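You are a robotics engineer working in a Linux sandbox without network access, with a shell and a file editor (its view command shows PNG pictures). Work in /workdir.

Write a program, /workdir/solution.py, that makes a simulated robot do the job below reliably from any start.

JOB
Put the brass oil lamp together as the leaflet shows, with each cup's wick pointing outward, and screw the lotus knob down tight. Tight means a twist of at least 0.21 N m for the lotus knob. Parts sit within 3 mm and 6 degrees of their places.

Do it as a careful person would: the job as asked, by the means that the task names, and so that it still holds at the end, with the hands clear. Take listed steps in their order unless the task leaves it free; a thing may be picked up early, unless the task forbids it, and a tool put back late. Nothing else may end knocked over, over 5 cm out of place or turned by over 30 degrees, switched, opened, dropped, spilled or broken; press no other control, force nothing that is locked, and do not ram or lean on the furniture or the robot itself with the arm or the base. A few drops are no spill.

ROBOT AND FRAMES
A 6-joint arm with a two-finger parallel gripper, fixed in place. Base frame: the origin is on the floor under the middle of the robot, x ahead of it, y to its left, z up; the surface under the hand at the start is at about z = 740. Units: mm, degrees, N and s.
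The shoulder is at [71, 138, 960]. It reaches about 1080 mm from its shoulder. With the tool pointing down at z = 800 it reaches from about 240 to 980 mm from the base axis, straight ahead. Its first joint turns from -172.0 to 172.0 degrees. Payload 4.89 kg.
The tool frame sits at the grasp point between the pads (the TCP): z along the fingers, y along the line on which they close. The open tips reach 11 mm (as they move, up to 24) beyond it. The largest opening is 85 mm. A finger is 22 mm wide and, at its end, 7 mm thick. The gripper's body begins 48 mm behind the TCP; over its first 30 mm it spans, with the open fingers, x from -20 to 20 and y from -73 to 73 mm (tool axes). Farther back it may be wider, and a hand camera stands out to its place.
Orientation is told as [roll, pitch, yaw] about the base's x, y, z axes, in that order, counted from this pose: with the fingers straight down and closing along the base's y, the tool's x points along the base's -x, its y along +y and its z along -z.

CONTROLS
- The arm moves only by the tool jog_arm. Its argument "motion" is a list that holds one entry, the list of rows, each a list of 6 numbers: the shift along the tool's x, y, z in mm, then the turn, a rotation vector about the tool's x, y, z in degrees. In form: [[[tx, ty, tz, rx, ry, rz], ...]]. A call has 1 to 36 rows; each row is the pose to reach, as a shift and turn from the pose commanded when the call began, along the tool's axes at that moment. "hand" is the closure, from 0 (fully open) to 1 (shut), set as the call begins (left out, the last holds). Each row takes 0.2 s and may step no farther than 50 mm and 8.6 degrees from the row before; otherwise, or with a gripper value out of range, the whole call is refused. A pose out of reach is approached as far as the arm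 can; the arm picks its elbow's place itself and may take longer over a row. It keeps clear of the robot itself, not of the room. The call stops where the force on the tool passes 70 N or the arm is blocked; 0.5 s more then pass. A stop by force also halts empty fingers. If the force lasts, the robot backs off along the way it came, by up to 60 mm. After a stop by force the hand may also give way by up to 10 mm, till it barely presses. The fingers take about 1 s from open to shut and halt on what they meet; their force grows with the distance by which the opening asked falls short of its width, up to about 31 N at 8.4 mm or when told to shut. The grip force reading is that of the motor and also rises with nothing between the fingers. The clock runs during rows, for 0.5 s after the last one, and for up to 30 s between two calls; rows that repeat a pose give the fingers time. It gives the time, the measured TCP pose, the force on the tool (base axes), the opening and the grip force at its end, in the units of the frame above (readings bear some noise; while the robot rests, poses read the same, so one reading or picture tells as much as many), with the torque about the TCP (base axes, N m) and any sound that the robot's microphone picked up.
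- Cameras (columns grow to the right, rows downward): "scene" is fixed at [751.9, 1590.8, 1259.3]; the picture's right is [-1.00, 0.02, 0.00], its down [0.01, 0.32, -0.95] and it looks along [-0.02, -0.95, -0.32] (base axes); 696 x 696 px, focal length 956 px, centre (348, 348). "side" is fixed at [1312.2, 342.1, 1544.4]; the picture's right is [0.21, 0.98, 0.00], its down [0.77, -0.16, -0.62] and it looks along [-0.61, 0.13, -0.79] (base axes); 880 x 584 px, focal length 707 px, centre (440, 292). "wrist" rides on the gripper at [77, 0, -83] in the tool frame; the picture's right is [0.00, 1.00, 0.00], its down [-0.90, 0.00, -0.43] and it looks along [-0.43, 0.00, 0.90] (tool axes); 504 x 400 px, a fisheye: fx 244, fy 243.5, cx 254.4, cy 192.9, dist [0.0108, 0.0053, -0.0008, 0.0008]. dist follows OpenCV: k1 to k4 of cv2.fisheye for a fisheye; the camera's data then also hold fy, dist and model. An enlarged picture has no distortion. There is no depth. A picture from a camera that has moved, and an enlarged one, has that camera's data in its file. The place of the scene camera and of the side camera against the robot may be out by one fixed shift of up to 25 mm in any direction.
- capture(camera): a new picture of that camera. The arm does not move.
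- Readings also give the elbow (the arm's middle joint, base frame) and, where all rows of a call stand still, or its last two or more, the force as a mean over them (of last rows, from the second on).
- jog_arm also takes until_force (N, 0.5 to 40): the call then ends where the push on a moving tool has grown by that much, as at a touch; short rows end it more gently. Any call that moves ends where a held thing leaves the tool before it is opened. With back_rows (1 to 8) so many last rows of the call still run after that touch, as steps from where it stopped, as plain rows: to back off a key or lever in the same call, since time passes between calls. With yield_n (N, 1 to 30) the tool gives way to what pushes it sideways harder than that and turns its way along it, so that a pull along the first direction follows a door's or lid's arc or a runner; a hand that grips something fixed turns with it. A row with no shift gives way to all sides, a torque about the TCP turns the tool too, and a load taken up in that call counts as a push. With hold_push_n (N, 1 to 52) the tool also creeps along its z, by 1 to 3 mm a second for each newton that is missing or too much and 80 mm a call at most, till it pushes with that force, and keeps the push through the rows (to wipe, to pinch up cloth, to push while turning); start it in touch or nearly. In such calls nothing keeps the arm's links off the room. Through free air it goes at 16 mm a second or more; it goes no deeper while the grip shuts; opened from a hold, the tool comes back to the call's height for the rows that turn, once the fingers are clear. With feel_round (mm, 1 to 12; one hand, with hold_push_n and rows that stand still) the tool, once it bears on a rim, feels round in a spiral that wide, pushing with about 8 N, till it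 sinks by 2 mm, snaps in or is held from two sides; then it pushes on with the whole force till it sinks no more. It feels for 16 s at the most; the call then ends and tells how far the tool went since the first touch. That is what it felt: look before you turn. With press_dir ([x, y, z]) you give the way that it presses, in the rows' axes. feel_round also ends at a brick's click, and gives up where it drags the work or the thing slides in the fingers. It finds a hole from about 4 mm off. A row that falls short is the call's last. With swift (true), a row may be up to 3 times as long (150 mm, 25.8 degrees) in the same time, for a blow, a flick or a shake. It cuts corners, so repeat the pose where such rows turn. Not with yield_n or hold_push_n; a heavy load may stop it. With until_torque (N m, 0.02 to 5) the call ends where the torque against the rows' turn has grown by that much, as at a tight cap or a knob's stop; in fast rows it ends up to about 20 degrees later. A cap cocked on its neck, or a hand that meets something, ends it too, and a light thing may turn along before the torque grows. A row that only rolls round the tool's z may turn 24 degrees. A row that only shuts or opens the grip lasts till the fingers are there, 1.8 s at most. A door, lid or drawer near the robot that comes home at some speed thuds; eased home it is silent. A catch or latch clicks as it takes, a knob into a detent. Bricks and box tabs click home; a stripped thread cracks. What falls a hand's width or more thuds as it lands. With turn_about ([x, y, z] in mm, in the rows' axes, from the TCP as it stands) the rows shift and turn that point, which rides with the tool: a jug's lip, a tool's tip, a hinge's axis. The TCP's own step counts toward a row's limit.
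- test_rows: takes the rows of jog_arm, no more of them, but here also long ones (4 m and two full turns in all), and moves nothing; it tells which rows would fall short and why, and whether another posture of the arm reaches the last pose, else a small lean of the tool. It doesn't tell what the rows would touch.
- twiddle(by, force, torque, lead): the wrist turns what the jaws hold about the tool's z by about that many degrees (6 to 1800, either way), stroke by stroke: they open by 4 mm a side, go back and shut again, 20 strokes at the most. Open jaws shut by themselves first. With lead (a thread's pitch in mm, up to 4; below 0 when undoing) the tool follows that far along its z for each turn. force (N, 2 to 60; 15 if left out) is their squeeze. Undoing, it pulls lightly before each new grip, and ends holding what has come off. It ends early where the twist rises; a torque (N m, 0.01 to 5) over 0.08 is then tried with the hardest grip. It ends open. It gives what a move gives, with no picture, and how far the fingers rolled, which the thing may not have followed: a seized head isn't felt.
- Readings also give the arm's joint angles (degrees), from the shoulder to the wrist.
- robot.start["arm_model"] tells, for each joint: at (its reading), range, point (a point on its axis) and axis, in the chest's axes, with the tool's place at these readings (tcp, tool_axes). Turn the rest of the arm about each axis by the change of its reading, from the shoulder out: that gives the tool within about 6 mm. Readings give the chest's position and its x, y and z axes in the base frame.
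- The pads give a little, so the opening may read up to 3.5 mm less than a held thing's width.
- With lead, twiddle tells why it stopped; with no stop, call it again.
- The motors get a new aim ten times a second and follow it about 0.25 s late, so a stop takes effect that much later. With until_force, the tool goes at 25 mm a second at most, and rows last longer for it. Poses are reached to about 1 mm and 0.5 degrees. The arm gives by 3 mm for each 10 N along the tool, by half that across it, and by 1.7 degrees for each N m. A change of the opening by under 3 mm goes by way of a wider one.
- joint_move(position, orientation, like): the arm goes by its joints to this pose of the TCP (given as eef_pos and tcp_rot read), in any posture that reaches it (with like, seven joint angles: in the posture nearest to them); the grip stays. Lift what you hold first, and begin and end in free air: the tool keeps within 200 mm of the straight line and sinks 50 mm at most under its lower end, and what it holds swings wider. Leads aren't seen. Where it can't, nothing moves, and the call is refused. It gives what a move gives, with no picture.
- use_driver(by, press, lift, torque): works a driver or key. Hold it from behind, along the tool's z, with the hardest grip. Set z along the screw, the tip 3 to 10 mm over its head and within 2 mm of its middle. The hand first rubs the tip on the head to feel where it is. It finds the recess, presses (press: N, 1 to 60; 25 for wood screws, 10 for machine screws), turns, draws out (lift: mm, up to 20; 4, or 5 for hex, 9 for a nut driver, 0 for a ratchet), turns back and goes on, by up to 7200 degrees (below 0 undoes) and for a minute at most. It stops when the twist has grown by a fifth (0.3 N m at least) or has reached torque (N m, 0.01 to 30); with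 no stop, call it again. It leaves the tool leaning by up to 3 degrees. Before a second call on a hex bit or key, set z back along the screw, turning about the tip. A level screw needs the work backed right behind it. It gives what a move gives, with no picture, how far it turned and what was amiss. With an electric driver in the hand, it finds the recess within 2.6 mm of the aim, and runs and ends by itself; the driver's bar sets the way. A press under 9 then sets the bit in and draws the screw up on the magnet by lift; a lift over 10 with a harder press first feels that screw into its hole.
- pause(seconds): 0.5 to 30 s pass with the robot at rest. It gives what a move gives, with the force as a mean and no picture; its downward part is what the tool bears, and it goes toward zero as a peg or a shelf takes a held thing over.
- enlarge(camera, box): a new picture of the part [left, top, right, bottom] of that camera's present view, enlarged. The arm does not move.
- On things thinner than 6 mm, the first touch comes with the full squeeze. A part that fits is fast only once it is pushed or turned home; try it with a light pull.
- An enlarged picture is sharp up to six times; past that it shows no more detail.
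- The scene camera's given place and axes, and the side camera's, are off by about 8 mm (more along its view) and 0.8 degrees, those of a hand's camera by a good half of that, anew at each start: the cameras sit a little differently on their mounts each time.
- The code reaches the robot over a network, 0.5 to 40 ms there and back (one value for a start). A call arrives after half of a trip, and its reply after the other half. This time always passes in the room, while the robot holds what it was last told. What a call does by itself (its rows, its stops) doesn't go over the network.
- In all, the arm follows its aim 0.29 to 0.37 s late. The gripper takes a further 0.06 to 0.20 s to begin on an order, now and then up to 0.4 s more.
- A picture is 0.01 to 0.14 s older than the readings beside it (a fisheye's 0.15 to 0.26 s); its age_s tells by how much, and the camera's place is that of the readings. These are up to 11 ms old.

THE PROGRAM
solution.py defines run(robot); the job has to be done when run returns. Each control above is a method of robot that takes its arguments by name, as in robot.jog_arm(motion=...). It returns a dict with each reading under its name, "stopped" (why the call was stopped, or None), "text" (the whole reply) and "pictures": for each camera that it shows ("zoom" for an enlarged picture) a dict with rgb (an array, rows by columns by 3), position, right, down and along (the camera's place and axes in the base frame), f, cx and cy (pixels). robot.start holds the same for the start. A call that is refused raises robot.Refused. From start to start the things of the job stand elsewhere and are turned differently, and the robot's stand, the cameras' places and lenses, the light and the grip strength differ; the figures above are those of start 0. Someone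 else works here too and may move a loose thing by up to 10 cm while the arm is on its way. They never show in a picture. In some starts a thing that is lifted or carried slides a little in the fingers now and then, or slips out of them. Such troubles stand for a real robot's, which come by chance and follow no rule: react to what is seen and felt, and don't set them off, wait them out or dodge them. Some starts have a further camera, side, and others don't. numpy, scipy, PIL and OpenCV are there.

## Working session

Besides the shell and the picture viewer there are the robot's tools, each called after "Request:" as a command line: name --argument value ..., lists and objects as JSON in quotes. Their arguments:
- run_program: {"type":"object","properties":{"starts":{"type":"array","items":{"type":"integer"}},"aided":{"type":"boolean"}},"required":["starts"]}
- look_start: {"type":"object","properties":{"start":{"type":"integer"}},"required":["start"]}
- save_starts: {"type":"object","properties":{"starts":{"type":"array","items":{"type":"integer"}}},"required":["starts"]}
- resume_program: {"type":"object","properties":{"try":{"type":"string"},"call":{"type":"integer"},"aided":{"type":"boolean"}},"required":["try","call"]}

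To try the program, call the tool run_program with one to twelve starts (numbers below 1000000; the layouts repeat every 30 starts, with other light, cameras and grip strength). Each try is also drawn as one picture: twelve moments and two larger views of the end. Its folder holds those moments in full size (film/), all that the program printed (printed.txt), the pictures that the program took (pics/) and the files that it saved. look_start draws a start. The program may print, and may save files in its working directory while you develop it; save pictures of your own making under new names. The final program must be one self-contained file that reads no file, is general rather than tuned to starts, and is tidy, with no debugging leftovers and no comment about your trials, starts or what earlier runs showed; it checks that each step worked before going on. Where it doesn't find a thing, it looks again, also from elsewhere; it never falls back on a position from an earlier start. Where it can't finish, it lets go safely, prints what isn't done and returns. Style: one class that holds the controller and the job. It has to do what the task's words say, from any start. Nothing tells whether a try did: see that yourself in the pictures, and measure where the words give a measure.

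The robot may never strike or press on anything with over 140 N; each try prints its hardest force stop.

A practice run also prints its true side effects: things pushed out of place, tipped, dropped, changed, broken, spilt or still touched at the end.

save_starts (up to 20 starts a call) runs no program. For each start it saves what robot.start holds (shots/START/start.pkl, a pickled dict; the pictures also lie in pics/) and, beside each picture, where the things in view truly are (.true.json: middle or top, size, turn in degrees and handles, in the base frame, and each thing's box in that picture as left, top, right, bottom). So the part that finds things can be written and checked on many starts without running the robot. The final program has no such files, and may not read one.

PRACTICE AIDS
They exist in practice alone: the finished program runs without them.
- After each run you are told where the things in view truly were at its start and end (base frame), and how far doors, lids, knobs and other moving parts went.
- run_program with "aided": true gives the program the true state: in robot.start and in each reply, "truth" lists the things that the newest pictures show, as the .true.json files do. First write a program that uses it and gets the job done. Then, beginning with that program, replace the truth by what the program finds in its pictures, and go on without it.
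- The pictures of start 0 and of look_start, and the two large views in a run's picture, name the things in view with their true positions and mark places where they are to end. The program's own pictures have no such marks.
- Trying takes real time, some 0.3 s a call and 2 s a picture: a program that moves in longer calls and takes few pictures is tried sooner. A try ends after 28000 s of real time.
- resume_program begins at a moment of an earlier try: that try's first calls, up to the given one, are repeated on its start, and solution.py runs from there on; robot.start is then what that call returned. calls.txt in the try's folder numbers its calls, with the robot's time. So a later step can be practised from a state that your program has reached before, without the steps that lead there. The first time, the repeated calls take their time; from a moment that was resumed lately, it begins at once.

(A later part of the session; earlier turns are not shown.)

View /workdir/runs/045_start122/film.png

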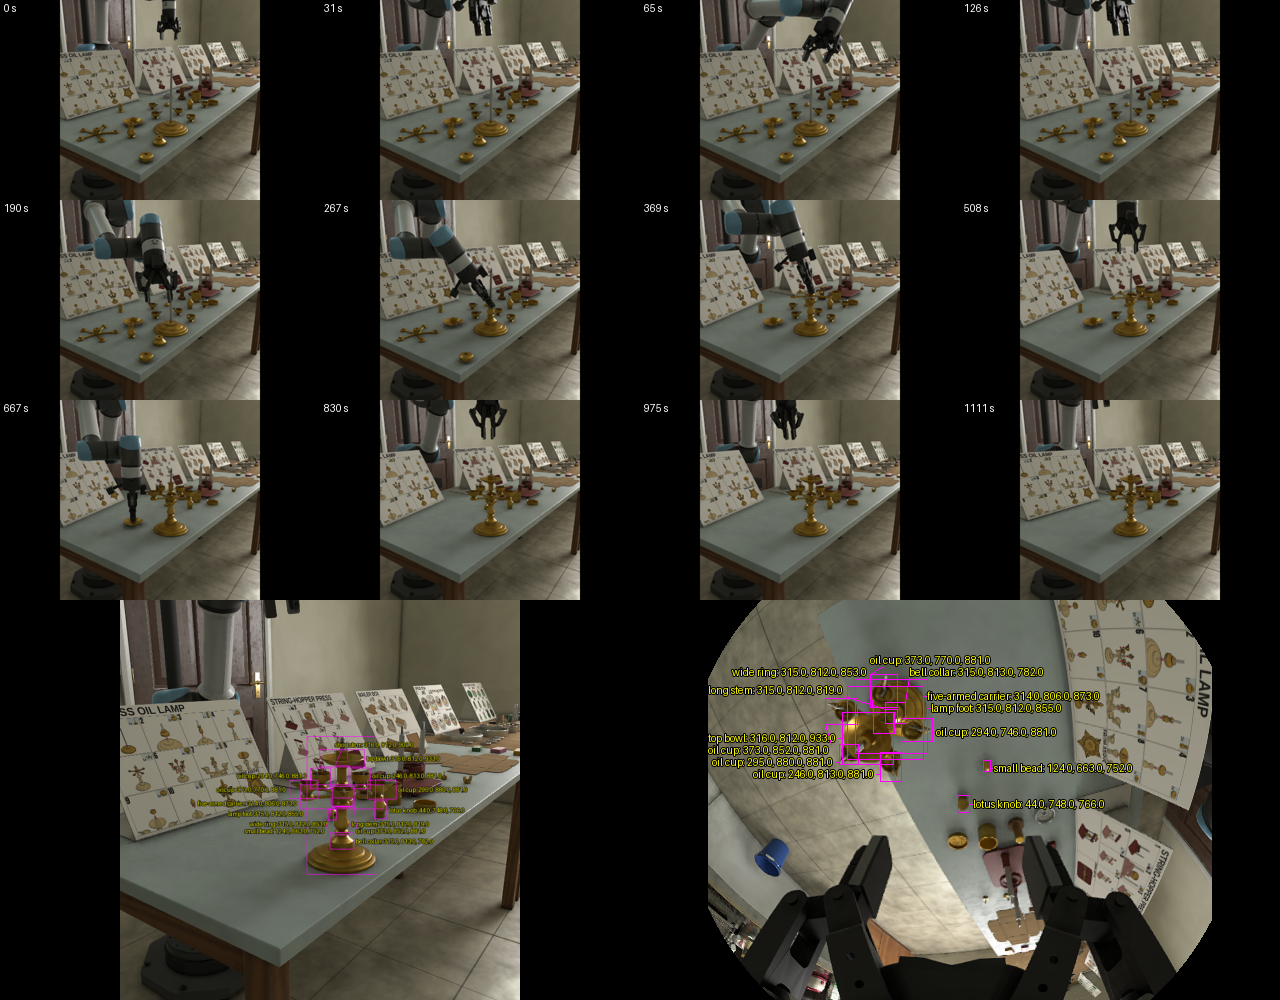

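```bash
cd /workdir && cat vis.py
```

```text
# ---------------------------------------------------------------- the kit

def circle(radius, height, count=16):
    return radius * heading(np.arange(count) * 360 / count) + height * UP


def lathe(profile, sides=48):
    """Convex pieces of a turned body, given as (radius, height) corners from the bottom up."""
    rings = [circle(radius, height, sides) for radius, height in profile]
    step = np.diff(np.array(profile, float), axis=0)
    hollow = step[:-1, 0] * step[1:, 1] - step[:-1, 1] * step[1:, 0] < 0
    cuts = [0, *(np.flatnonzero(hollow) + 1), len(profile) - 1]
    return [np.vstack(rings[a:b + 1]) for a, b in zip(cuts, cuts[1:])]


def thinned(points, cell):
    return points[np.unique(np.round(points / cell), axis=0, return_index=True)[1]]


def kind(shape, width=0, floor=0, girth=0, belly=0, rests=(), force=15, reversible=False):
    """A sort of part, made of convex pieces.

    Standing, it is gripped where it has this width, with the pads down to the height floor. Fallen, it may rest at one
    of these tilts and is gripped at the height belly, where it has this girth. Tilted less than steady, it stands up.
    It is carried with this grip force. A reversible one is the same either way up.
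    """
    skin = []
    for piece in shape:
        n = int(np.ptp(piece, axis=0).max() / 3) + 1
        blend = np.array([(i, j, n - i - j) for i in range(n + 1) for j in range(n + 1 - i)]) / n
        skin.append((blend @ piece[ConvexHull(piece).simplices]).reshape(-1, 3))
    skin = thinned(np.vstack(skin), 3)
    height = max(piece[:, 2].max() for piece in shape)
    steady = np.degrees(np.arctan2(span(skin[skin[:, 2] < .5]).max(), height / 2))
    return Record(shape=shape, skin=skin, height=height, width=width, floor=floor, girth=girth, belly=belly,
                  rests=rests, steady=steady, force=force, reversible=reversible)


def grip_pose(kind, yaw, tilt):
    """The tool's pose, counted from a standing part's base, in which the pads hold it."""
    axes, (ahead, down, _) = tool_axes(yaw, tilt), 11 * heading(abs(tilt))
    tips = (kind.floor + down) * UP + np.clip(tilt / 4.6, 1 - ahead, ahead - 1) * heading(yaw)
    return tips - finger_tip(kind.width) * axes[..., 2], axes


COLLAR, LONG_STEM, RING, CARRIER, CUP = 'bell collar', 'long stem', 'wide ring', 'five-armed carrier', 'oil cup'
SHORT_STEM, BOWL, BEAD, KNOB = 'short stem', 'top bowl', 'small bead', 'lotus knob'
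DIE, BARREL = 'press die', 'press barrel'  # brass ware that shares the table but is no part of the lamp
ORDER = [COLLAR, LONG_STEM, RING, CARRIER, *[CUP] * 5, SHORT_STEM, BOWL, BEAD, KNOB]
ROD_TOP, PEG_REACH, PEG_SEAT, PEG_TOP = 230, 64.1, 4.1, 13.1
ROD = np.vstack([circle(4, z, 8) for z in range(30, ROD_TOP + 1, 2)])
ARM = [np.array([(x, y, z) for x in (10, PEG_REACH) for y in (-3.9, 3.9) for z in (0, 4.6)]),
       *(piece + [PEG_REACH, 0, 0]
         for piece in lathe([(11.2, 0), (11.2, PEG_SEAT), (3.1, PEG_SEAT), (3.1, PEG_TOP)], 24))]
SPOUT = np.array([(15.3, -9.5, 26), (15.3, 9.5, 26), (31.5, 0, 26), (17.8, 0, 17.5)])
SPOUT_FLANKS = np.array([(x, y, 26) for x in (19.5, 21, 22.5) for y in (-4.3, -3.2, 3.2, 4.3)])
WICK = np.array([(x, y, 27.5) for x in (15, 18, 20, 22, 24) for y in (-1.3, 0, 1.3)])
SPOKES = np.vstack([circle(radius, 3, 5) for radius in range(25, 71, 5)])
SPOKE_GAPS = SPOKES @ turn(36 * UP)
CROWN = np.vstack([circle(radius, z, 100) for radius in (30, 55, 80, 92) for z in (122, 137, 152)])
FOOT = kind(lathe([(63.7, 0), (64, 4.7), (58.5, 6), (58.5, 10.5), (56, 13), (45, 15), (45, 18), (24.5, 25),
                   (24.5, 30)]))
STRANGER = kind(lathe([(27, 0), (27, 60)]))
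KIT = {
    COLLAR: kind(lathe([(21.9, 0), (21.9, 9.4), (10.7, 18.7), (13, 21), (13, 24)]),
                 width=44, floor=.5, girth=44, belly=5, rests=(125, 180)),
    LONG_STEM: kind(lathe([(12.8, 0), (12.8, 2.9), (8.7, 6.1), (14.8, 15.5), (14.4, 19.5), (9.3, 30), (9.3, 44.4),
                           (12.8, 47.2), (12.8, 50)]), width=26, floor=32, girth=29, belly=17, rests=(98, 180)),
    RING: kind(lathe([(11, 0), (19.6, 4.2), (19.8, 14), (10.8, 18)]),
               width=40, floor=1, girth=40, belly=9, rests=(30, 90), reversible=True),
    CARRIER: kind(lathe([(13.9, 0), (13.9, 6.6), (11.5, 8.6), (11.5, 22)])
                  + [piece @ turn(72 * k * UP).T for k in range(5) for piece in ARM],
                  width=24, floor=9, girth=24, belly=18, rests=(180,), force=40),
    CUP: kind(lathe([(10.8, 0), (10.8, 2), (7.8, 5.1), (8.8, 9.3), (17.8, 15.3), (18, 26)]) + [SPOUT],
              width=36, floor=11, girth=36, belly=21, rests=(62, 90, 180)),
    SHORT_STEM: kind(lathe([(11.9, 0), (11.9, 2.8), (8.3, 5.9), (8.3, 30.4), (11.9, 33), (11.9, 36)]),
                     width=24, floor=21, girth=24, belly=33, rests=(90,), reversible=True),
    BOWL: kind(lathe([(18, 0), (31, 6), (38.8, 12), (38.6, 14), (10.2, 14), (10.2, 26)]),
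               width=21, floor=15, girth=77, belly=13, rests=(20, 157, 180), force=25),
    BEAD: kind(lathe([(9, 0), (12.3, 3), (12.3, 11), (9, 14)]),
               width=25, floor=1, girth=25, belly=7, rests=(90,), reversible=True),
    KNOB: kind(lathe([(11.1, 0), (11.1, 12.4), (8.2, 12.7), (14, 19), (14.2, 30.9), (5, 45), (1.1, 53)]),
               width=28, floor=15, girth=29, belly=25, rests=(94, 120)),
    DIE: kind(lathe([(29, 0), (29, 16)])),
    BARREL: kind(lathe([(25.3, 0), (25.3, 56)])),
}

# A leaflet is an A3 board that leans back over a flat sole. Its frame lies under the middle of the top edge, x ahead.
LEAN, LEAFLET_TOP = heading(61), 265
BOARD = np.array([((LEAFLET_TOP - z) * LEAN[0] / LEAN[1], y, z) for z in range(3, 274, 5) for y in range(-220, 221, 5)])
SOLE = np.array([(x, y, 3) for x in range(-46, 147, 8) for y in range(-212, 213, 8)])
PRINT = BOARD[(np.abs(BOARD[:, 1]) < 200) & (BOARD[:, 2] > 15)][::2]
PINCHES = [Record(at=np.array([2, y, LEAFLET_TOP - 4]), axes=turn([0, -29, 0]) @ tool_axes(yaw, 0))
           for y in (0, -80, 80, -150, 150) for yaw in (-90, 90)]


def off_sole(points):
    """How far points, given in a leaflet's frame, lie outside its sole as seen from above."""
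    return np.maximum(np.abs(points[..., 0] - 50) - 97, np.abs(points[..., 1]) - 210)


def glide(leaflet, axes, place):
    """The frames and places that a leaflet passes as it slides to a pose."""
    share = np.linspace(0, 1, 30)[:, None]
    turns = turn(share * rotvec(axes @ leaflet.axes.T))
    return turns @ leaflet.axes, leaflet.place + share * (place - leaflet.place)


# ---------------------------------------------------------------- pictures

ANY_WAY = np.eye(6)  # ways in which a fit may move a thing: shifts along and turns about x, y and z
SHIFT, SHIFT_AND_TURN = ANY_WAY[:2], ANY_WAY[[0, 1, 5]]


def view_of(picture):
    """A picture with its camera; for each pixel how yellow it is, also as a tint, and how like brass (0 to 1)."""
    rgb = picture['rgb'].astype(np.float32)
    yellow = rgb[..., 1] - rgb[..., 2]
    tint = yellow / (rgb.sum(2) + 12)
    axes = Rotation.from_matrix(np.array([picture[k] for k in ('right', 'down', 'along')], float)).as_matrix()
    return Record(grey=rgb.mean(2), yellow=yellow, tint=tint, brass=np.clip((tint - .09) / .08, 0, 1),
                  eye=np.array(picture['position'], float), axes=axes, dist=picture.get('dist'),
                  f=np.array([picture['f'], picture.get('fy', picture['f'])]),
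                  centre=np.array([picture['cx'], picture['cy']]))


def project(view, points):
    p = (points - view.eye) @ view.axes.T
    if view.dist is None:
        return view.centre + view.f * p[..., :2] / np.maximum(p[..., 2:], 1)
    aside = span(p)[..., None] + 1e-9
    angle = np.arctan2(aside, p[..., 2:])
    return view.centre + view.f * p[..., :2] / aside * angle * np.polyval([*view.dist[::-1], 1], angle ** 2)


def sample(image, pixels):
    """The image's values at these places; nan outside it."""
    pixels = (pixels - .5).astype(np.float32)
    grid = pixels[:, None] if pixels.ndim == 2 else pixels
    return cv2.remap(image, grid, None, cv2.INTER_LINEAR, borderValue=np.nan).reshape(pixels.shape[:-1])


def blank_out(view, centres, radii=2.5):
    """Marks as unknown what lies behind these balls or outside a fisheye's round."""
    hidden = np.full(view.grey.shape, view.dist is not None, np.uint8)
    if view.dist is not None:
        cv2.circle(hidden, view.centre.astype(int).tolist(), int(1.06 * view.f[0]), 0, -1)
    radii = np.broadcast_to(radii, len(centres))
    ahead = (centres - view.eye) @ view.axes[2] > radii + 10
    centres, radii = centres[ahead], radii[ahead, None] + 2
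    middles = project(view, centres)
    sizes = np.max([span(project(view, centres + radii * axis) - middles) for axis in view.axes[:2]], 0)
    for middle, size in zip(middles.astype(int).tolist(), sizes):
        cv2.circle(hidden, middle, int(1.1 * size), 1, -1)
    view.brass[hidden > 0] = view.grey[hidden > 0] = np.nan


def shows(view, place):
    """Whether a small thing that stands at a place is wholly in view."""
    return not np.isnan(sample(view.brass, project(view, place + np.r_[circle(22, 0, 8), circle(18, 35, 8)]))).any()


def outline(view, shape, axes, place, count=160):
    """Points of a shape that lie on its silhouette (in its own frame), and their normals in the picture."""
    hulls = []
    for piece in shape:
        pixels = project(view, piece @ axes.T + place)
        order = cv2.convexHull(pixels.astype(np.float32), returnPoints=False)[:, 0]
        hulls.append((piece[np.r_[order, order[0]]], pixels[np.r_[order, order[0]]]))
    every = np.vstack([pixels for _, pixels in hulls])
    low, size = every.min(0), np.ptp(every, axis=0).max() + 1e-6
    covered = np.zeros((256, 256), np.uint8)
    points, spots, normals = [], [], []
    for corners, pixels in hulls:
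        pixels = (pixels - low) * 240 / size + 8
        cv2.fillConvexPoly(covered, np.round(pixels * 16).astype(np.int32), 1, shift=4)
        edge = np.diff(pixels, axis=0)
        length = span(edge) + 1e-9
        arc = np.r_[0, np.cumsum(length)]
        steps = np.arange(0, arc[-1], 770 / count)
        i = np.searchsorted(arc, steps, 'right') - 1
        share = ((steps - arc[i]) / length[i])[:, None]
        points.append(corners[i] + share * (corners[i + 1] - corners[i]))
        spots.append(pixels[i] + share * edge[i])
        normals.append(edge[i, ::-1] * [1, -1] / length[i, None])
    points, spots, normals = map(np.vstack, (points, spots, normals))
    column, row = np.round(spots + 2 * normals).astype(int).T
    free = covered[row, column] == 0
    return points[free], normals[free]


def brass_edges(view, pixels, normals, reach):
    """How far out along each normal the brass ends (pixels); nan where it doesn't within reach."""
    steps = np.arange(-reach - 4, reach + 4.1, .5)
    line = pixels[:, None] + steps[:, None] * normals[:, None]
    brass, yellow = sample(view.brass, line), np.nan_to_num(sample(view.yellow, line))
    total, unknown = np.nancumsum(brass, 1), np.cumsum(np.isnan(brass), 1)
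    i = np.arange(8, len(steps) - 8)
    drop = (total[:, i - 1] - total[:, i - 7] - total[:, i + 6] + total[:, i]) / 6
    drop *= unknown[:, i + 8] == unknown[:, i - 8]
    best, rows = np.argmax(drop - .25 * np.abs(steps[i]) / reach, 1), np.arange(len(pixels))
    near = i[best, None] + np.arange(-5, 6)
    fall = np.maximum(-np.diff(yellow[rows[:, None], near], axis=1), 0) ** 2 + 1e-9
    offset = (fall * (steps[near[:, 1:]] - .25)).sum(1) / fall.sum(1)
    return np.where(drop[rows, best] > .45, offset, np.nan)


def measure(view, rim, axes, place, reach):
    """For the outline points in view: place, direction of measure, offset of the edge (mm) and its likely error."""
    corners, normals = rim
    points = corners @ axes.T + place
    pixels = project(view, points)
    shown = ~np.isnan(sample(view.brass, pixels))
    if not shown.any():
        return np.zeros((0, 3)), np.zeros((0, 3)), np.zeros(0), np.zeros(0)
    points, pixels, normals = points[shown], pixels[shown], normals[shown]
    way = np.stack([((project(view, points + step) - pixels) * normals).sum(1) for step in np.eye(3) / 10], 1) * 10
    scale = np.linalg.norm(way, axis=1)
    offset = brass_edges(view, pixels, normals, int(np.clip(reach * np.median(scale) + 1, 2, 120)))
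    return points, way / scale[:, None], offset / scale, np.hypot(.35, .45 / scale)


def solve(matrix, values, errors, spread, stiffness, rest=0.):
    """Least squares that ignores values further off than about spread; stiffness pulls the result towards rest."""
    known = ~np.isnan(values)
    matrix, values, errors = matrix[known], values[known], errors[known]
    result = np.zeros(matrix.shape[1])
    for wider in (4, 2, 1, 1, 1):
        weighted = matrix.T / errors ** 2 / (1 + ((values - matrix @ result) / (wider * spread)) ** 2) ** 2
        result = np.linalg.solve(weighted @ matrix + np.diag(stiffness), weighted @ values + stiffness * rest)
    return result


def fit(views, shape, axes, place, free=SHIFT, reaches=(6, 3, 1.5), count=160):
    """Moves a shape in the free ways onto the brass outlines: (axes, place, the share of it that matches)."""
    rims = None
    if not views:
        return axes, place, 0.
    for reach in reaches:
        if rims is None or free[:, 3:].any():
            rims = [outline(view, shape, axes, place, count) for view in views]
        points, way, offset, error = map(np.concatenate, zip(
            *[measure(view, rim, axes, place, reach) for view, rim in zip(views, rims)]))
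        if len(offset) < 25:
            return axes, place, 0.
        matrix = np.c_[way, np.radians(np.cross(points - place, way))] @ free.T
        step = solve(matrix, offset, error, reach / 3, np.full(len(free), .2))
        axes, place = turn(step @ free[:, 3:]) @ axes, place + step @ free[:, :3]
    return axes, place, np.nan_to_num(np.exp(-((offset - matrix @ step) / error) ** 2 / 2)).mean()


def brassiness(views, points):
    """The share of the views that show brass at each point."""
    values = np.array([sample(view.brass, project(view, points)) for view in views])
    return np.nansum(values, 0) / np.maximum((~np.isnan(values)).sum(0), min(len(views), 3))


def best_turn(views, axes, place, angles, brass, other):
    """Of these turns of a part, the one that best puts one set of its points on brass and the other off it."""
    turns = (axes @ turn(angles[:, None] * UP)).swapaxes(1, 2)
    scores = brassiness(views, place + brass @ turns).mean(1) - brassiness(views, place + other @ turns).mean(1)
    good = scores >= scores.max() - .05
    good &= np.abs(wrap(angles - angles[scores.argmax()])) < 15
    return axes @ turn(bearing(heading(angles[good]).mean(0)) * UP)


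def best_shift(views, points, place):
    """The place near the given one at which these points lie best on brass, and how well."""
    x, y = np.mgrid[-21:22:3, -21:22:3]
    places = place + np.c_[x.ravel(), y.ravel(), 0 * x.ravel()]
    scores = brassiness(views, places[:, None] + thinned(points, 7)).mean(1) - (span(places - place) / 70) ** 2
    return places[scores >= scores.max() - .02].mean(0), scores.max()


def fit_part(views, name, axes, place, free=SHIFT, reaches=(6, 3, 1.5)):
    """Fits one sort of part to the views, with the way that its arms or its wick point: (axes, place, match)."""
    shape = KIT[name].shape
    if name == CARRIER and views:
        axes = best_turn(views, axes, place, np.arange(-36., 36, 2), SPOKES, SPOKE_GAPS)
        return fit(views, shape, axes, place, np.r_[free, [[0, 0, 0, *axes[:, 2]]]], reaches, 300)
    if name == CUP and views:
        axes, place, _ = fit(views, shape[:-1], axes, place, free, reaches)
        beside = WICK if axes[2, 2] > .9 else np.vstack([SPOUT_FLANKS @ turn(a * UP) for a in (-50, 50)])
        axes, reaches = best_turn(views, axes, place, np.arange(0., 360), SPOUT_FLANKS, beside), reaches[-1:]
    axes, place, match = fit(views, shape, axes, place, free, reaches)
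    return axes, place, match * (1.25 if name == KNOB else 1)  # the knob's flutes stray from its round model


def fit_tumbled(views, name, place):
    """Fits a part that may stand, lie or lean near a place in any way: (axes, place, match)."""
    kind, fits = KIT[name], []
    skin = kind.skin[span(kind.skin) < 19] if name == CUP else kind.skin
    for tilts in ((0, *kind.rests), (40, 145)):  # at rest on the table, else leaning on something
        guesses = []
        for tilt in tilts:
            for way in np.arange(0, 360, 15 if tilt % 180 else 360):
                axes = turn(tilt * heading(way))
                points = skin @ axes.T
                base = place - np.r_[points.mean(0)[:2], points[:, 2].min()]
                guesses.append((tilt % 180, axes, *best_shift(views, points, base)))
        guesses.sort(key=lambda guess: (guess[0] > 0, -guess[3]))
        for _, axes, base, _ in guesses[:32]:
            fits.append(fit_part(views, name, axes, base, ANY_WAY, (8, 6, 4, 3, 2, 1.5)))
            fits.sort(key=lambda found: -found[2])
            if len(fits) >= 8 and fits[0][2] > .6:
                return fits[0]
    return fits[0]


def foot_scores(views, places):
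    """How much a broad round brass foot seems to stand at each place."""
    inner, outer = np.r_[circle(56, 8), circle(36, 22, 8)], np.r_[circle(78, 8), circle(25, 62, 8)]
    return brassiness(views, places[:, None] + inner).mean(1) - brassiness(views, places[:, None] + outer).mean(1)


def stereo(a, b):
    """Points in space from two fisheye views that lie side by side."""
    base = np.linalg.norm(b.eye - a.eye)
    along = (b.eye - a.eye) / base
    across = np.cross(a.axes[2], along)
    across /= np.linalg.norm(across)
    step = 1 / 260
    swing, aside = np.mgrid[-.95:.95:step, -1.45:1.1:step][..., None]
    rays = np.cos(swing) * np.cross(along, across) + np.sin(swing) * across + np.tan(aside) * along
    left, right = (sample(110 * np.sqrt(v.grey / np.nanmean(v.grey)), project(v, v.eye + rays)) for v in (a, b))
    matcher = cv2.StereoSGBM_create(0, 96, 5, P1=100, P2=900, disp12MaxDiff=1, uniquenessRatio=12,
                                    speckleWindowSize=60, speckleRange=1, mode=cv2.STEREO_SGBM_MODE_HH)
    shift = matcher.compute(*(np.nan_to_num(g).clip(0, 255).astype(np.uint8) for g in (left, right))) / 16
    row, column = np.indices(shift.shape)
    right = sample(right, np.dstack([column - shift, row]) + .5)
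    left, right = (cv2.Sobel(cv2.GaussianBlur(g, (3, 3), .7), -1, 1, 0) / 8 for g in (left, right))
    both, one, other = (cv2.GaussianBlur(g, (7, 7), 1.8) for g in (left * right, left * left, right * right))
    sure = (shift > 4) & (both > .85 * np.sqrt(one * other)) & (np.abs(left) > 1)
    return a.eye + rays[sure] * base / (np.tan(aside[sure]) - np.tan(aside[sure] - step * shift[sure, None]))


def crowded(points, radius, count):
    """The points that have so many neighbours within a radius."""
    return points[cKDTree(points).query_ball_point(points, radius, return_length=True) >= count]


def agreed(clouds, low, high):
    """The points between two heights that at least two clouds have in common, without the stray ones."""
    clouds = [thinned(cloud[(cloud[:, 2] > low) & (cloud[:, 2] < high)], 3) for cloud in clouds]
    cloud = np.vstack(clouds)
    votes = sum(cKDTree(other).query(cloud, distance_upper_bound=8)[0] < 8 for other in clouds)
    return thinned(crowded(cloud[votes >= 2], 12, 10), 5)


def find_leaflet(cloud, foot):
    """The leaflet that has most points in a cloud, or None. Of one seen in part, the end near the foot is trusted."""
    high = cloud[cloud[:, 2] > foot[2] + 45]
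    if len(high) < 400:
        return None
    a, b, c = high[np.random.default_rng(0).integers(len(high), size=(3, 1500))]
    normal = np.cross(b - a, c - a)
    normal /= np.linalg.norm(normal, axis=1, keepdims=True) + 1e-9
    leaning = np.abs(np.abs(normal[:, 2]) - LEAN[0]) < .08
    planes = zip(a[leaning], normal[leaning])
    middle, normal = max(planes, key=lambda plane: (np.abs((high - plane[0]) @ plane[1]) < 4).sum(), default=(a[0], UP))
    for _ in range(10):
        edge = heading(bearing(normal) + 90)
        on = high[(np.abs((high - middle) @ normal) < 5) & (np.abs((high - middle) @ edge) < 230)]
        on = on[np.argsort(on @ edge)]
        on = max(np.split(on, np.flatnonzero(np.diff(on @ edge) > 25) + 1), key=len)
        if len(on) < 80:
            return None
        middle = on.mean(0)
        normal = np.linalg.svd(on - middle, full_matrices=False)[2][2]
    if len(on) < 400 or np.ptp(on[:, 2]) < 70 or abs(abs(normal[2]) - LEAN[0]) > .08:
        return None
    axes = turn(bearing(normal * normal[2]) * UP)
    x, _, z = (middle - foot) @ axes
    near, far = sorted(np.percentile((on - foot) @ axes[:, 1], [.3, 99.7]), key=abs)
    y = near + np.sign(far - near) * max(abs(far - near) / 2, 208)
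    place = foot + axes @ [x - (LEAFLET_TOP - z) * LEAN[0] / LEAN[1], y, 0]
    return Record(name='leaflet', axes=axes, place=place, skin=np.r_[BOARD, SOLE])
```

```bash
cd /workdir && sed -n 1,520p job.py
```

```text
# ---------------------------------------------------------------- the job

STATIONS = ((0, 150), (1, 125), (1, 55), (0, 90), (0, 30), (0, -30), (0, -90), (-1, -55), (-1, -125), (0, -150))
TILTS = (0, 6, -6, 12, -12, 20, -20, 28, -28, 36, 42, 48)
LEANS = np.arange(-62., 47, 6)
YAWS = np.arange(0., 360, 6)
NOTHING = np.zeros((0, 3))
MAST = np.vstack([circle(55, z) for z in range(1320, 1500, 20)]) + [-165, -145, 0]  # the robot's own
ROOMY = .55  # share of the wanted room that is good enough
SETTLE = 4  # rows of rest after which the arm stands still for a picture
TORQUES = (.32, .32, .29, .26)  # for one round of strokes after another: less, should the fingers slip on the knob
PITCH = 1.25
NO_FOOT = 'the lamp foot was not found'


def thing(name, axes, place):
    """A part, or with no name something else of brass, and where its base is."""
    return Record(name=name, axes=axes, place=place, skin=(KIT[name] if name else STRANGER).skin)


def stranger_at(place):
    return thing(None, np.eye(3), place)


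def points_of(things):
    return np.vstack([NOTHING, *(each.skin @ each.axes.T + each.place for each in things)])


def without(things, *some):
    return [each for each in things if each not in some]


def apart(place, things):
    """Whether a place on the table is clear of these things."""
    return cKDTree(points_of(things)).query(place + 5 * UP)[0] > 15


def hiding(views, things):
    """Copies of the views that are blank where these things are."""
    views, points = deepcopy(views), thinned(points_of(things), 6)
    for view in views:
        blank_out(view, points)
    return views


def upright(part):
    return part.axes[2, 2] > .99


def holds(part):
    """The ways to pinch a fallen part: the hand's bearing, the height on the part, its width there and its tilt.

    The last value tells whether leaning the hand rights the part; held end to end, it can only be laid elsewhere.
    """
    kind, way = KIT[part.name], bearing(part.axes[:, 2])
    tilt = np.degrees(np.arccos(np.clip(part.axes[2, 2], -1, 1)))
    if tilt > 170:
        return [(bearing(part.axes[:, 0]) + angle, kind.belly, kind.girth, tilt, True)
                for angle in range(0, 360, 30) if part.name != CUP or not 30 < angle % 180 < 150]
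    ways = [(way, kind.belly, kind.girth, tilt, True)]
    if kind.reversible:
        ways.append((way + 180, kind.height - kind.belly, kind.girth, 180 - tilt, True))
    if 50 < tilt < 130:
        ways.append((way + 90, kind.height / 2, kind.height, tilt, False))
    return ways


class Trouble(Exception):
    """A step went wrong; the text says how."""


class LampBuilder:
    def __init__(self, robot):
        self.robot, self.state = robot, robot.start
        self.lens = view_of(robot.start['pictures']['wrist'])
        place, axes = self.pose()
        self.mount = self.given_mount = Record(at=(self.lens.eye - place) @ axes, axes=self.lens.axes @ axes)
        self.foot = TABLE * UP
        self.rim = self.cloud = self.clutter = NOTHING
        self.leaflets, self.slid = [], []
        self.loose, self.built, self.emptied, self.held = [], [], [], None
        self.last = None  # the part that was held last, where it was then
        self.level = None  # the height from which the hand came down to a part or a seat
        self.surveyed = self.tight = False
        self.troubles = Counter()

    def doubt(self, text):
        """Stops for a fresh look at everything, unless this doubt has had one already."""
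        if not self.troubles[len(self.built), text]:
            raise Trouble(text)

    # ------------------------------------------------------------ moving

    def pose(self):
        turned = Rotation.from_euler('xyz', self.state['tcp_rot'], degrees=True).as_matrix()
        return np.array(self.state['eef_pos'], float), turned @ DOWN

    def order(self, control, **arguments):
        """Runs one of the robot's controls and sees that the held part is still there."""
        self.state = control(**arguments)
        if self.held:
            self.last = self.carried()
            if self.state['gripper_width'] < self.held.width - 2 and self.state['grasp_force'] < 3:
                self.held = None
                raise Trouble(f'the {self.last.name} slipped out of the fingers')

    def follow(self, places, axes, rest=0, start=None, **options):
        """Runs through the poses, from start or the measured pose, and rests on the last; False if it was stopped."""
        rows = np.minimum(np.arange(len(places) + rest), len(places) - 1)
        places, axes = places[rows], axes[rows]
        while len(places):
            (here, frame), start = start or self.pose(), None
            rows = np.c_[(places - here) @ frame, rotvec(frame.T @ axes)][:36]
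            rows = rows[np.cumsum(np.linalg.norm(rows[:, 3:], axis=1) > 165) == 0]
            self.order(self.robot.jog_arm, motion=[rows.tolist()], **options)
            if not self.state['stopped']:
                places, axes = places[len(rows):], axes[len(rows):]
            elif self.held or 'row 1: the held thing left' not in self.state['stopped']:  # a loss may be told late
                return False
        return True

    def go(self, place, axes, rest=0, **options):
        if not self.follow(*leg(self.pose(), (place, axes)), rest, **options):
            self.order(self.robot.pause, seconds=.5)
            raise Trouble('the arm was stopped on its way')
        if np.linalg.norm(self.pose()[0] - place) > 12:
            raise Trouble('the arm fell short')

    def sink(self, place, axes, force=4, gentle=9):
        """Goes straight down to a pose, the last millimetres slowly; False if the tool met something."""
        depth = max(self.pose()[0][2] - place[2], .5)
        heights = np.r_[depth - .5, np.arange(depth - 40, gentle, -40), np.arange(gentle, -1, -1.5)]
        places = place + heights[(heights >= 0) & (heights < depth), None] * UP
        return self.follow(places, np.array([axes] * len(places)), until_force=force)

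    def rise(self, height):
        place, axes = self.pose()
        self.go(place + height * UP, axes)

    def withdraw(self):
        """Goes back up the way that the hand came down."""
        if self.level:
            self.rise(self.level - self.pose()[0][2])
        self.level = None

    def orbit(self, pose, centre, first, last, lift=0, **options):
        """Turns the hand about the plumb line through centre, from one angle to another, counted from a pose."""
        turns = turn(np.linspace(first, last, 2 + int(abs(last - first) / 5))[:, None] * UP)
        places, axes = centre + turns @ (pose[0] - centre), turns @ pose[1]
        self.follow(places[1:] + lift * UP, axes[1:], 1, (places[0], axes[0]), **options)

    def fingers(self, width):
        self.go(*self.pose(), hand=1 - np.clip(width, 0, 85) / 85)

    def release(self):
        self.held = None
        self.fingers(self.state['gripper_width'] + 11)

    def lamp(self):
        return [Record(skin=FOOT.skin, axes=np.eye(3), place=self.foot), *self.built]

    def obstacles(self, *but, seat=None, finished=False):
        """Points on all that stands about, but for some things and for what lies right under a seat."""
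        points = np.r_[self.clutter, points_of(without(self.loose + self.lamp() + self.leaflets, *but))]
        if seat:
            points = points[(span(points - seat.place) > 45) | (points[:, 2] > seat.place[2] + 2)]
        return cKDTree(np.vstack([points, MAST, ROD + self.foot, CROWN + self.foot if finished else NOTHING]))

    def room(self, obstacles, places, axes, balls, spare=8):
        """For each pose, the least share of the wanted room that is left round arm and hand; -9 if out of reach."""
        swing, bend, roll, centres, radii = posture(places, axes)
        able = (bend > spare) & (bend < 158 - spare) & (np.maximum(np.abs(roll), np.abs(swing)) < 176 - spare)
        share = np.where(able, np.minimum(.5 + bend / 30, 2), -9)
        grip = places[able, None] + balls[:, :3] @ axes[able].swapaxes(1, 2)
        for centres, radii, wanted in ((centres[able], radii, 15), (grip, balls[:, 3], balls[:, 4])):
            height = centres[..., 2] - self.foot[2] - radii
            gaps = obstacles.query(centres, distance_upper_bound=np.max(radii + 2 * wanted))[0] - radii
            shares = np.minimum(gaps / wanted, np.where(radii < 10, height + 2, height / wanted))
            share[able] = np.minimum(share[able], shares.min(1))
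        return share

    def carried(self):
        """The held part as it is in the room."""
        tcp, tool = self.pose()
        return thing(self.held.name, tool @ self.held.axes, tcp + tool @ self.held.place)

    def body(self, width=None):
        """The hand and what it holds, as balls in the tool frame."""
        balls = hand(np.clip(width or self.state['gripper_width'], 0, 85))
        if self.held:
            skin = thinned(points_of([self.held]), 8)
            balls = np.r_[balls, np.c_[skin, np.tile([4, 5], (len(skin), 1))]]
        return balls

    def travel(self, place, axes, width=None):
        """Goes to a pose by the shortest way that leaves room, and opens the fingers to a width if one is given."""
        obstacles, balls = self.obstacles(), self.body(width) * [1, 1, 1, 1, 3]
        ends, frames = map(np.array, zip(self.pose(), (place, axes)))
        at_ends = self.room(obstacles, ends, frames, balls, 0).clip(-1)

        def margin(route, step):
            places, frames = path(route, step)
            away = np.linalg.norm(places[:, None] - ends, axis=2)
            need = np.minimum(at_ends + away / 20, at_ends.clip(0) + away / 200).min(1).clip(None, 1)
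            room = self.room(obstacles, places, frames, balls, 0)
            return (room - need).min() + 2 * min(0, room.min() - min(0, *at_ends))

        route, found = find_route(self.pose(), (place, axes), margin)
        if found < -.8:
            raise Trouble('the arm has no free way')
        for pose in route[1:]:
            self.go(*pose, rest=SETTLE * (pose is route[-1]), **({'hand': 1 - width / 85} if width else {}))

    # ------------------------------------------------------------ looking

    def aimed(self, view):
        view.eye, view.axes = view.tcp + view.tool @ self.mount.at, self.mount.axes @ view.tool.T
        return view

    def look(self, points=None, hide=(), past_hand=True):
        """A picture of the hand's camera, enlarged round the points if given; blank at the hand and what is to hide."""
        tcp, tool = self.pose()
        if points is None:
            picture = self.robot.capture(camera='wrist')['pictures']['wrist']
        else:
            self.lens.tcp, self.lens.tool = tcp, tool
            pixels, size = project(self.aimed(self.lens), points), np.array(self.lens.grey.shape[::-1])
            half = int(np.clip(np.ptp(pixels, axis=0).max() * .6 + 4, 42, size.min() / 2))
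            middle = np.clip((pixels.min(0) + pixels.max(0)) / 2, half, size - half).astype(int)
            box = np.r_[middle - half, middle + half].tolist()
            picture = self.robot.enlarge(camera='wrist', box=box)['pictures']['zoom']
        view = view_of(picture)
        view.tcp, view.tool = tcp, view.axes.T @ self.given_mount.axes
        balls = self.body()[:None if past_hand else 0]
        blank_out(self.aimed(view), tcp + balls[:, :3] @ tool.T, balls[:, 3])
        return hiding([view], hide)[0]

    def overhead(self, centre, turned, tilt=8, back=30, height=350):
        """A pose high above everything from which the camera looks down on a place."""
        way = bearing(centre - SHOULDER)
        axes = tool_axes(way + turned, tilt)
        place = np.r_[centre[:2], self.foot[2] + height] - back * heading(way + turned)
        while posture(place[None], axes[None])[1][0] < 38:
            place = place - 10 * heading(way)
        return place, axes

    def station(self, middle, side, turned, wider=0):
        """One of the poses, over a place and to both sides of it, from which the table is searched."""
        centre = SHOULDER + turn(side * (17 + 5 * wider) * UP) @ (middle - SHOULDER)
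        return self.overhead(centre, turned, 8 + 7 * wider, 30 + 50 * wider)

    def inspect(self, place, hide=()):
        """Close views of what is at a place, from up to four directions that differ as much as may be."""
        axes = tool_axes(*np.array([(yaw, tilt) for yaw in YAWS[::3] for tilt in (-20, 0, 20, 36)]).T)
        places, obstacles, views = place + 15 * UP - 120 * axes[:, :, 2], self.obstacles(), []
        eyes = places + axes @ self.mount.at
        sight = obstacles.query(np.linspace(place + 15 * UP, eyes, 30)[10:])[0].min(0)
        merit = (self.room(obstacles, places, axes, self.body()) > 1.5) * (60 + 7 * sight.clip(0, 20))
        chosen = []
        while len(chosen) < 4 and merit.max() > 40:
            chosen.append(np.argmax(merit - eyes[:, 2] / 100))
            merit = np.minimum(merit, np.linalg.norm(eyes - eyes[chosen[-1]], axis=1))
        for i in sorted(chosen, key=posture(places, axes)[2].__getitem__):
            self.travel(places[i], axes[i])
            views.append(self.look(np.r_[circle(50, 0), circle(50, 40)] + place, hide))
        return views

    def table_grid(self, centre, half, cell):
        x, y = np.mgrid[-half:half + 1:cell, -half:half + 1:cell]
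        return np.dstack([centre[0] + x, centre[1] + y, np.full(x.shape, self.foot[2])])

    def spot_foot(self, views, centre, half, cell):
        """The foot's likeliest place in a square."""
        places = self.table_grid(centre, half, cell).reshape(-1, 3)
        places = places[(span(places - SHOULDER) > 250) & (span(places - SHOULDER) < 1000)]
        scores = np.concatenate([foot_scores(views, some) for some in np.array_split(places, 8)])
        return places[scores.argmax()]

    def calibrate(self, views):
        """Finds the foot and the camera's true seat on the hand together, from views all round the foot."""
        stiffness, moved = np.array([0, 0, 60, .3, .3, .3, 20, 20, 20]), np.zeros(9)
        moved[2] = self.foot[2] - TABLE
        for reach in (12, 6, 3, 1.5, 1):
            matrix, offsets, errors = [], [], []
            for view in map(self.aimed, views):
                rim = outline(view, FOOT.shape, np.eye(3), self.foot)
                points, way, offset, error = measure(view, rim, np.eye(3), self.foot, reach)
                matrix.append(np.c_[way, -way @ view.tool, -np.radians(np.cross(points - view.eye, way)) @ view.tool])
                offsets.append(offset)
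                errors.append(error)
            step = solve(*map(np.concatenate, (matrix, offsets, errors)), reach / 3, stiffness + .01, -moved)
            moved += step
            self.foot = self.foot + step[:3]
            self.mount = Record(at=self.mount.at + step[3:6], axes=self.mount.axes @ turn(step[6:]).T)
        return fit(list(map(self.aimed, views)), FOOT.shape, np.eye(3), self.foot, reaches=(1.5,))[2]

    def wide_views(self):
        """Views of the whole table: the fixed camera's or, once the foot was missed, the hand's from all round."""
        missed, views = self.troubles[0, NO_FOOT], []
        if not missed:
            return [view_of(self.robot.capture(camera='scene')['pictures']['scene'])]
        ahead = SHOULDER + 550 * heading(bearing(self.robot.start['eef_pos'] - SHOULDER))
        for side, turned in STATIONS:
            self.go(*self.station(ahead, side, turned, missed - 1), SETTLE)
            views.append(self.look())
        return views

    def survey(self):
        """Finds the foot, calibrates the camera on it, and maps all that stands in the way."""
        self.rise(max(self.foot[2] + 350 - self.pose()[0][2], 0))
        self.foot = self.spot_foot(self.wide_views(), SHOULDER, 1000, 10)
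        pairs, zooms = [], []
        for side, turned in STATIONS:
            place, axes = self.station(self.foot, side, turned)
            self.go(place, axes, SETTLE)
            first = self.look()
            if not side:
                self.foot = self.spot_foot([first], self.foot, 30 if pairs else 200, 5)
                zooms.append(self.look(circle(80, 0) + self.foot))
            self.go(place - 45 * axes[:, 1] - 15 * UP, axes, SETTLE)
            pairs.append((first, self.look()))
        if self.calibrate(zooms) < .5:
            self.mount, self.foot = self.given_mount, TABLE * UP
            raise Trouble(NO_FOOT)
        self.map_obstacles(pairs)
        for height, tilt, back in ((ROD_TOP + 30, 36, 15), (115, 36, 80), (105, 0, 100)):
            for place, axes in self.views_round(height, tilt, back):
                self.travel(place, axes)
                zooms.append(self.look(circle(66, 0) + self.foot))
                _, found, match = fit(zooms[-1:], FOOT.shape, np.eye(3), self.foot, ANY_WAY[:3])
                if match < .3 or span(found - self.foot) > 8:
                    self.doubt('the lamp foot is no longer where it was')
        self.calibrate(zooms)
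        self.map_obstacles(pairs)
        self.surveyed = True

    def views_round(self, height, tilt, back):
        """Up to three roomy poses that face the foot from different sides."""
        yaws = bearing(self.foot - SHOULDER) + np.arange(-150., 151, 10)
        places, axes = self.foot + height * UP - back * heading(yaws), tool_axes(yaws, tilt)
        roomy = np.flatnonzero(self.room(self.obstacles(), places, axes, self.body()) > 1.5)
        if not len(roomy):
            return []
        chosen = np.unique(roomy[np.abs(roomy[:, None] - np.linspace(3, 27, 3 if tilt else 2)).argmin(0)])
        here = posture(*(np.array([x]) for x in self.pose()))[2][0]
        return [(places[i], axes[i]) for i in (chosen if here > 0 else chosen[::-1])]

    def map_obstacles(self, pairs):
        """Finds the table's rim, the leaflets and the clutter from pairs of views."""
        clouds, table = [stereo(*map(self.aimed, pair)) for pair in pairs], self.foot[2]
        clouds = [cloud[(span(cloud - self.foot) < 800) & (span(cloud - SHOULDER) > 190)] for cloud in clouds]
        self.leaflets, self.cloud = [], agreed(clouds, table + 15, np.inf)
        while leaflet := find_leaflet(self.cloud, self.foot):
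            self.leaflets.append(leaflet)
            points = (self.cloud - leaflet.place) @ leaflet.axes
            self.cloud = self.cloud[(cKDTree(BOARD).query(points)[0] > 25) & (off_sole(points) > 0)]
        on_table = np.r_[agreed(clouds, table - 12, table + 12), points_of(self.lamp() + self.leaflets)]
        self.rim = ConvexHull(on_table[:, :2]).equations
        self.set_clutter()

    def inland(self, points):
        """How far points lie inside the table's rim."""
        return -(points[:, :2] @ self.rim[:, :2].T + self.rim[:, 2]).max(1)

    def set_clutter(self):
        """Takes the points that belong to no named thing, low specks apart, as solid down to the table.

        Bare steel hardly shows in the pictures, so what stands high, well apart from the kit, counts as higher still.
        """
        table, kit = self.foot[2], points_of(self.lamp() + self.named())
        self.cloud = self.cloud[cKDTree(np.r_[kit, ROD + self.foot]).query(self.cloud)[0] > 22]
        solid = np.r_[self.cloud[self.cloud[:, 2] > table + 45], crowded(self.cloud, 30, 40)]
        away = (span(self.cloud - self.foot) > 260) & (span(self.cloud - SHOULDER) > 300)
        high = crowded(self.cloud[away & (self.cloud[:, 2] > table + 35)], 30, 25)
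        kit = np.array([self.foot, *(part.place for part in self.standing())])
        high = thinned(high[cKDTree(kit[:, :2]).query(high[:, :2])[0] > 130] * [1, 1, 0] + (table + 230) * UP, 8)
        solid = np.vstack([np.r_[solid, high] - drop * UP for drop in range(0, 300, 8)])
        self.clutter = thinned(solid[solid[:, 2] > table + 5], 6)

    # ------------------------------------------------------------ reading the lamp

    def wanted(self):
        """The names of the parts that are still to be built in, in their order."""
        names = list(ORDER)
        for part in self.built:
            names.remove(part.name)
        return names

    def cups(self):
        return [part for part in self.built if part.name == CUP]

    def rod_seat(self, name):
        height = FOOT.height + sum(KIT[other].height for other in ORDER[:ORDER.index(name)] if other != CUP)
        return Record(place=self.foot + height * UP, depth=ROD_TOP - height, folds=5,
                      yaw=bearing(self.foot - SHOULDER) + 36 if name == CARRIER else None)

    def peg_seats(self):
        carrier = self.built[ORDER.index(CARRIER)]
        return [Record(place=carrier.place + PEG_REACH * heading(yaw) + PEG_SEAT * UP, depth=PEG_TOP - PEG_SEAT,
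                       folds=1, yaw=yaw) for yaw in bearing(carrier.axes[:, 0]) + np.arange(0, 360, 72)]

    def next_seat(self, name):
        """Where a part goes; for a cup, the farthest free peg."""
        if name != CUP:
            return self.rod_seat(name)
        free = [seat for seat in self.peg_seats() if all(span(seat.place - cup.place) > 30 for cup in self.cups())]
        return max(free, key=lambda seat: span(seat.place - SHOULDER))

    def fit_lamp(self, views, free=SHIFT, reaches=(6, 3, 1.5)):
        """Fits the lamp as far as it is built: (turn, place, match)."""
        shape = FOOT.shape + [piece @ part.axes.T + part.place - self.foot
                              for part in self.built for piece in KIT[part.name].shape]
        return fit(views, shape, np.eye(3), self.foot, free, reaches, 300)

    def move_lamp(self, axes, place):
        for part in self.built:
            part.axes, part.place = axes @ part.axes, place + axes @ (part.place - self.foot)
        self.foot = place

    def track_foot(self, views, reaches=(6, 3, 1.5)):
        """Follows the foot by a few millimetres; False if it isn't there."""
        _, place, match = fit(views, FOOT.shape, np.eye(3), self.foot, SHIFT, reaches)
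        if match > .2:
            self.move_lamp(np.eye(3), place)
        return match > .2

    def check_rod(self):
        """Looks whether the next part, if it was let go over the rod, is on it: then brass hides the steel there."""
        name = self.last.name
        if self.wanted()[:1] != [name] or name == CUP or span(self.last.place - self.foot) > 25:
            return
        self.travel(*self.overhead(self.foot, (60, -60, 0, 110, -110)[self.troubles.total() % 5]))
        view = self.look(np.r_[circle(70, 0), circle(10, ROD_TOP)] + self.foot)
        if not self.track_foot([view]):
            self.doubt('the lamp is no longer where it was')
        seat = self.rod_seat(name)
        line = seat.place + 3.5 * heading(bearing(view.eye - seat.place)) \
            + np.linspace(.45, .85, 9)[:, None] * min(KIT[name].height, seat.depth) * UP
        rod, foot = (np.nanmedian(sample(view.tint, project(view, p))) for p in (line, circle(50, 14) + self.foot))
        if rod > np.interp(seat.depth, (50, 110, 200), (.7, .82, .93)) * foot:  # low down, the steel mirrors the foot
            self.built.append(thing(name, np.eye(3), seat.place))

    def check_pegs(self):
        """Looks from plumb above how the carrier is turned and which pegs bear cups."""
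        if CARRIER in self.wanted():
            return
        self.travel(*self.overhead(self.foot, 150, tilt=-6, back=-68, height=310))
        view = self.look(circle(92, 150) + self.foot)
        if BOWL in self.wanted():
            self.track_foot([view])
        self.built, carrier = without(self.built, *self.cups()), self.built[ORDER.index(CARRIER)]
        carrier.axes = best_turn([view], carrier.axes, carrier.place, np.arange(-36., 36), SPOKES, SPOKE_GAPS)
        for seat in self.peg_seats():
            axes, place, match = fit([view], KIT[CUP].shape[:-1], turn(seat.yaw * UP), seat.place)
            if match > .2 and brassiness([view], place + circle(15, 24)).mean() > .6:
                self.built.append(thing(CUP, axes, seat.place))
        axes, place, match = self.fit_lamp([view], SHIFT_AND_TURN)
        self.move_lamp(axes, self.foot)
        if match < .3 or span(place - self.foot) > 3:
            self.doubt('the lamp is no longer where it was')

    # ------------------------------------------------------------ taking stock

    def take_stock(self, wider):
        """Finds the lamp as it stands, and the brass things round it, and names them from enlarged views."""
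        stations, above, zooms = [self.station(self.foot, *station, wider) for station in STATIONS], [], []
        for pose in stations:
            self.travel(*pose)
            above.append(self.look())
        if not self.track_foot(above):
            self.move_lamp(np.eye(3), self.spot_foot(above, self.foot, 130, 5))
            if not self.track_foot(above, (12, 6, 3, 1.5)):
                raise Trouble(NO_FOOT)
        if self.last:
            self.check_rod()
            self.check_pegs()
        above = hiding(above, self.lamp() + [Record(skin=PRINT, axes=x.axes, place=x.place) for x in self.leaflets])
        places = self.brass_spots(above)
        for i in (8, 7, 2, 1, 0, 3, 5, 9, 6, 4):
            fresh = []
            for place in places:
                if shows(above[i], place) and sum(shows(view, place) for view in zooms) < 3 \
                        and not any(shows(view, place) for view in fresh) and span(place - above[i].eye) < 430:
                    if not fresh:
                        self.travel(*stations[i])
                    fresh.append(self.look(circle(80, 10) + place, self.lamp()))
            zooms += fresh
        before, self.loose = self.loose, self.name_parts(places, zooms)
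        self.find_strangers(above)
        self.set_clutter()
        self.examine_changes(before, above)

    def brass_spots(self, views):
        """The places on the table round the lamp where something of brass stands."""
        grid = self.table_grid(self.foot, 550, 3)
        brass = cv2.morphologyEx(brassiness(views, grid + 10 * UP), cv2.MORPH_CLOSE, np.ones((5, 5)))
        solid = cv2.GaussianBlur(brass, (0, 0), 1) > .7
        depth = cv2.GaussianBlur(distance_transform_edt(solid) * 3, (0, 0), 1.2)
        peaks = (depth == maximum_filter(depth, 9)) & (depth > 4) & (span(grid - self.foot) > 70)
        return list(grid[peaks][np.argsort(-depth[peaks])])

    def name_parts(self, places, zooms):
        """The parts that stand at these places, named so that they best make up what is still to be built in."""
        wanted, fits, parts = Counter(self.wanted() + 3 * [DIE, BARREL]), [], []
        for place in places:
            views = [view for view in zooms if shows(view, place)]
            for name in wanted if views else ():
                guess = place if name == CARRIER else best_shift(views, KIT[name].skin, place)[0]
                axes, base, match = fit_part(views, name, np.eye(3), guess, reaches=(9, 4, 2, 1.5))
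                if match > .42:
                    fits.append((match - .25 / len(views) - span(base - self.foot) / 2000, name, axes, base))
        for _, name, axes, place in sorted(fits, key=lambda found: -found[0]):
            if wanted[name] > 0 and apart(place, parts):
                parts.append(thing(name, axes, place))
                wanted[name] -= 1
        return parts

    def named(self):
```

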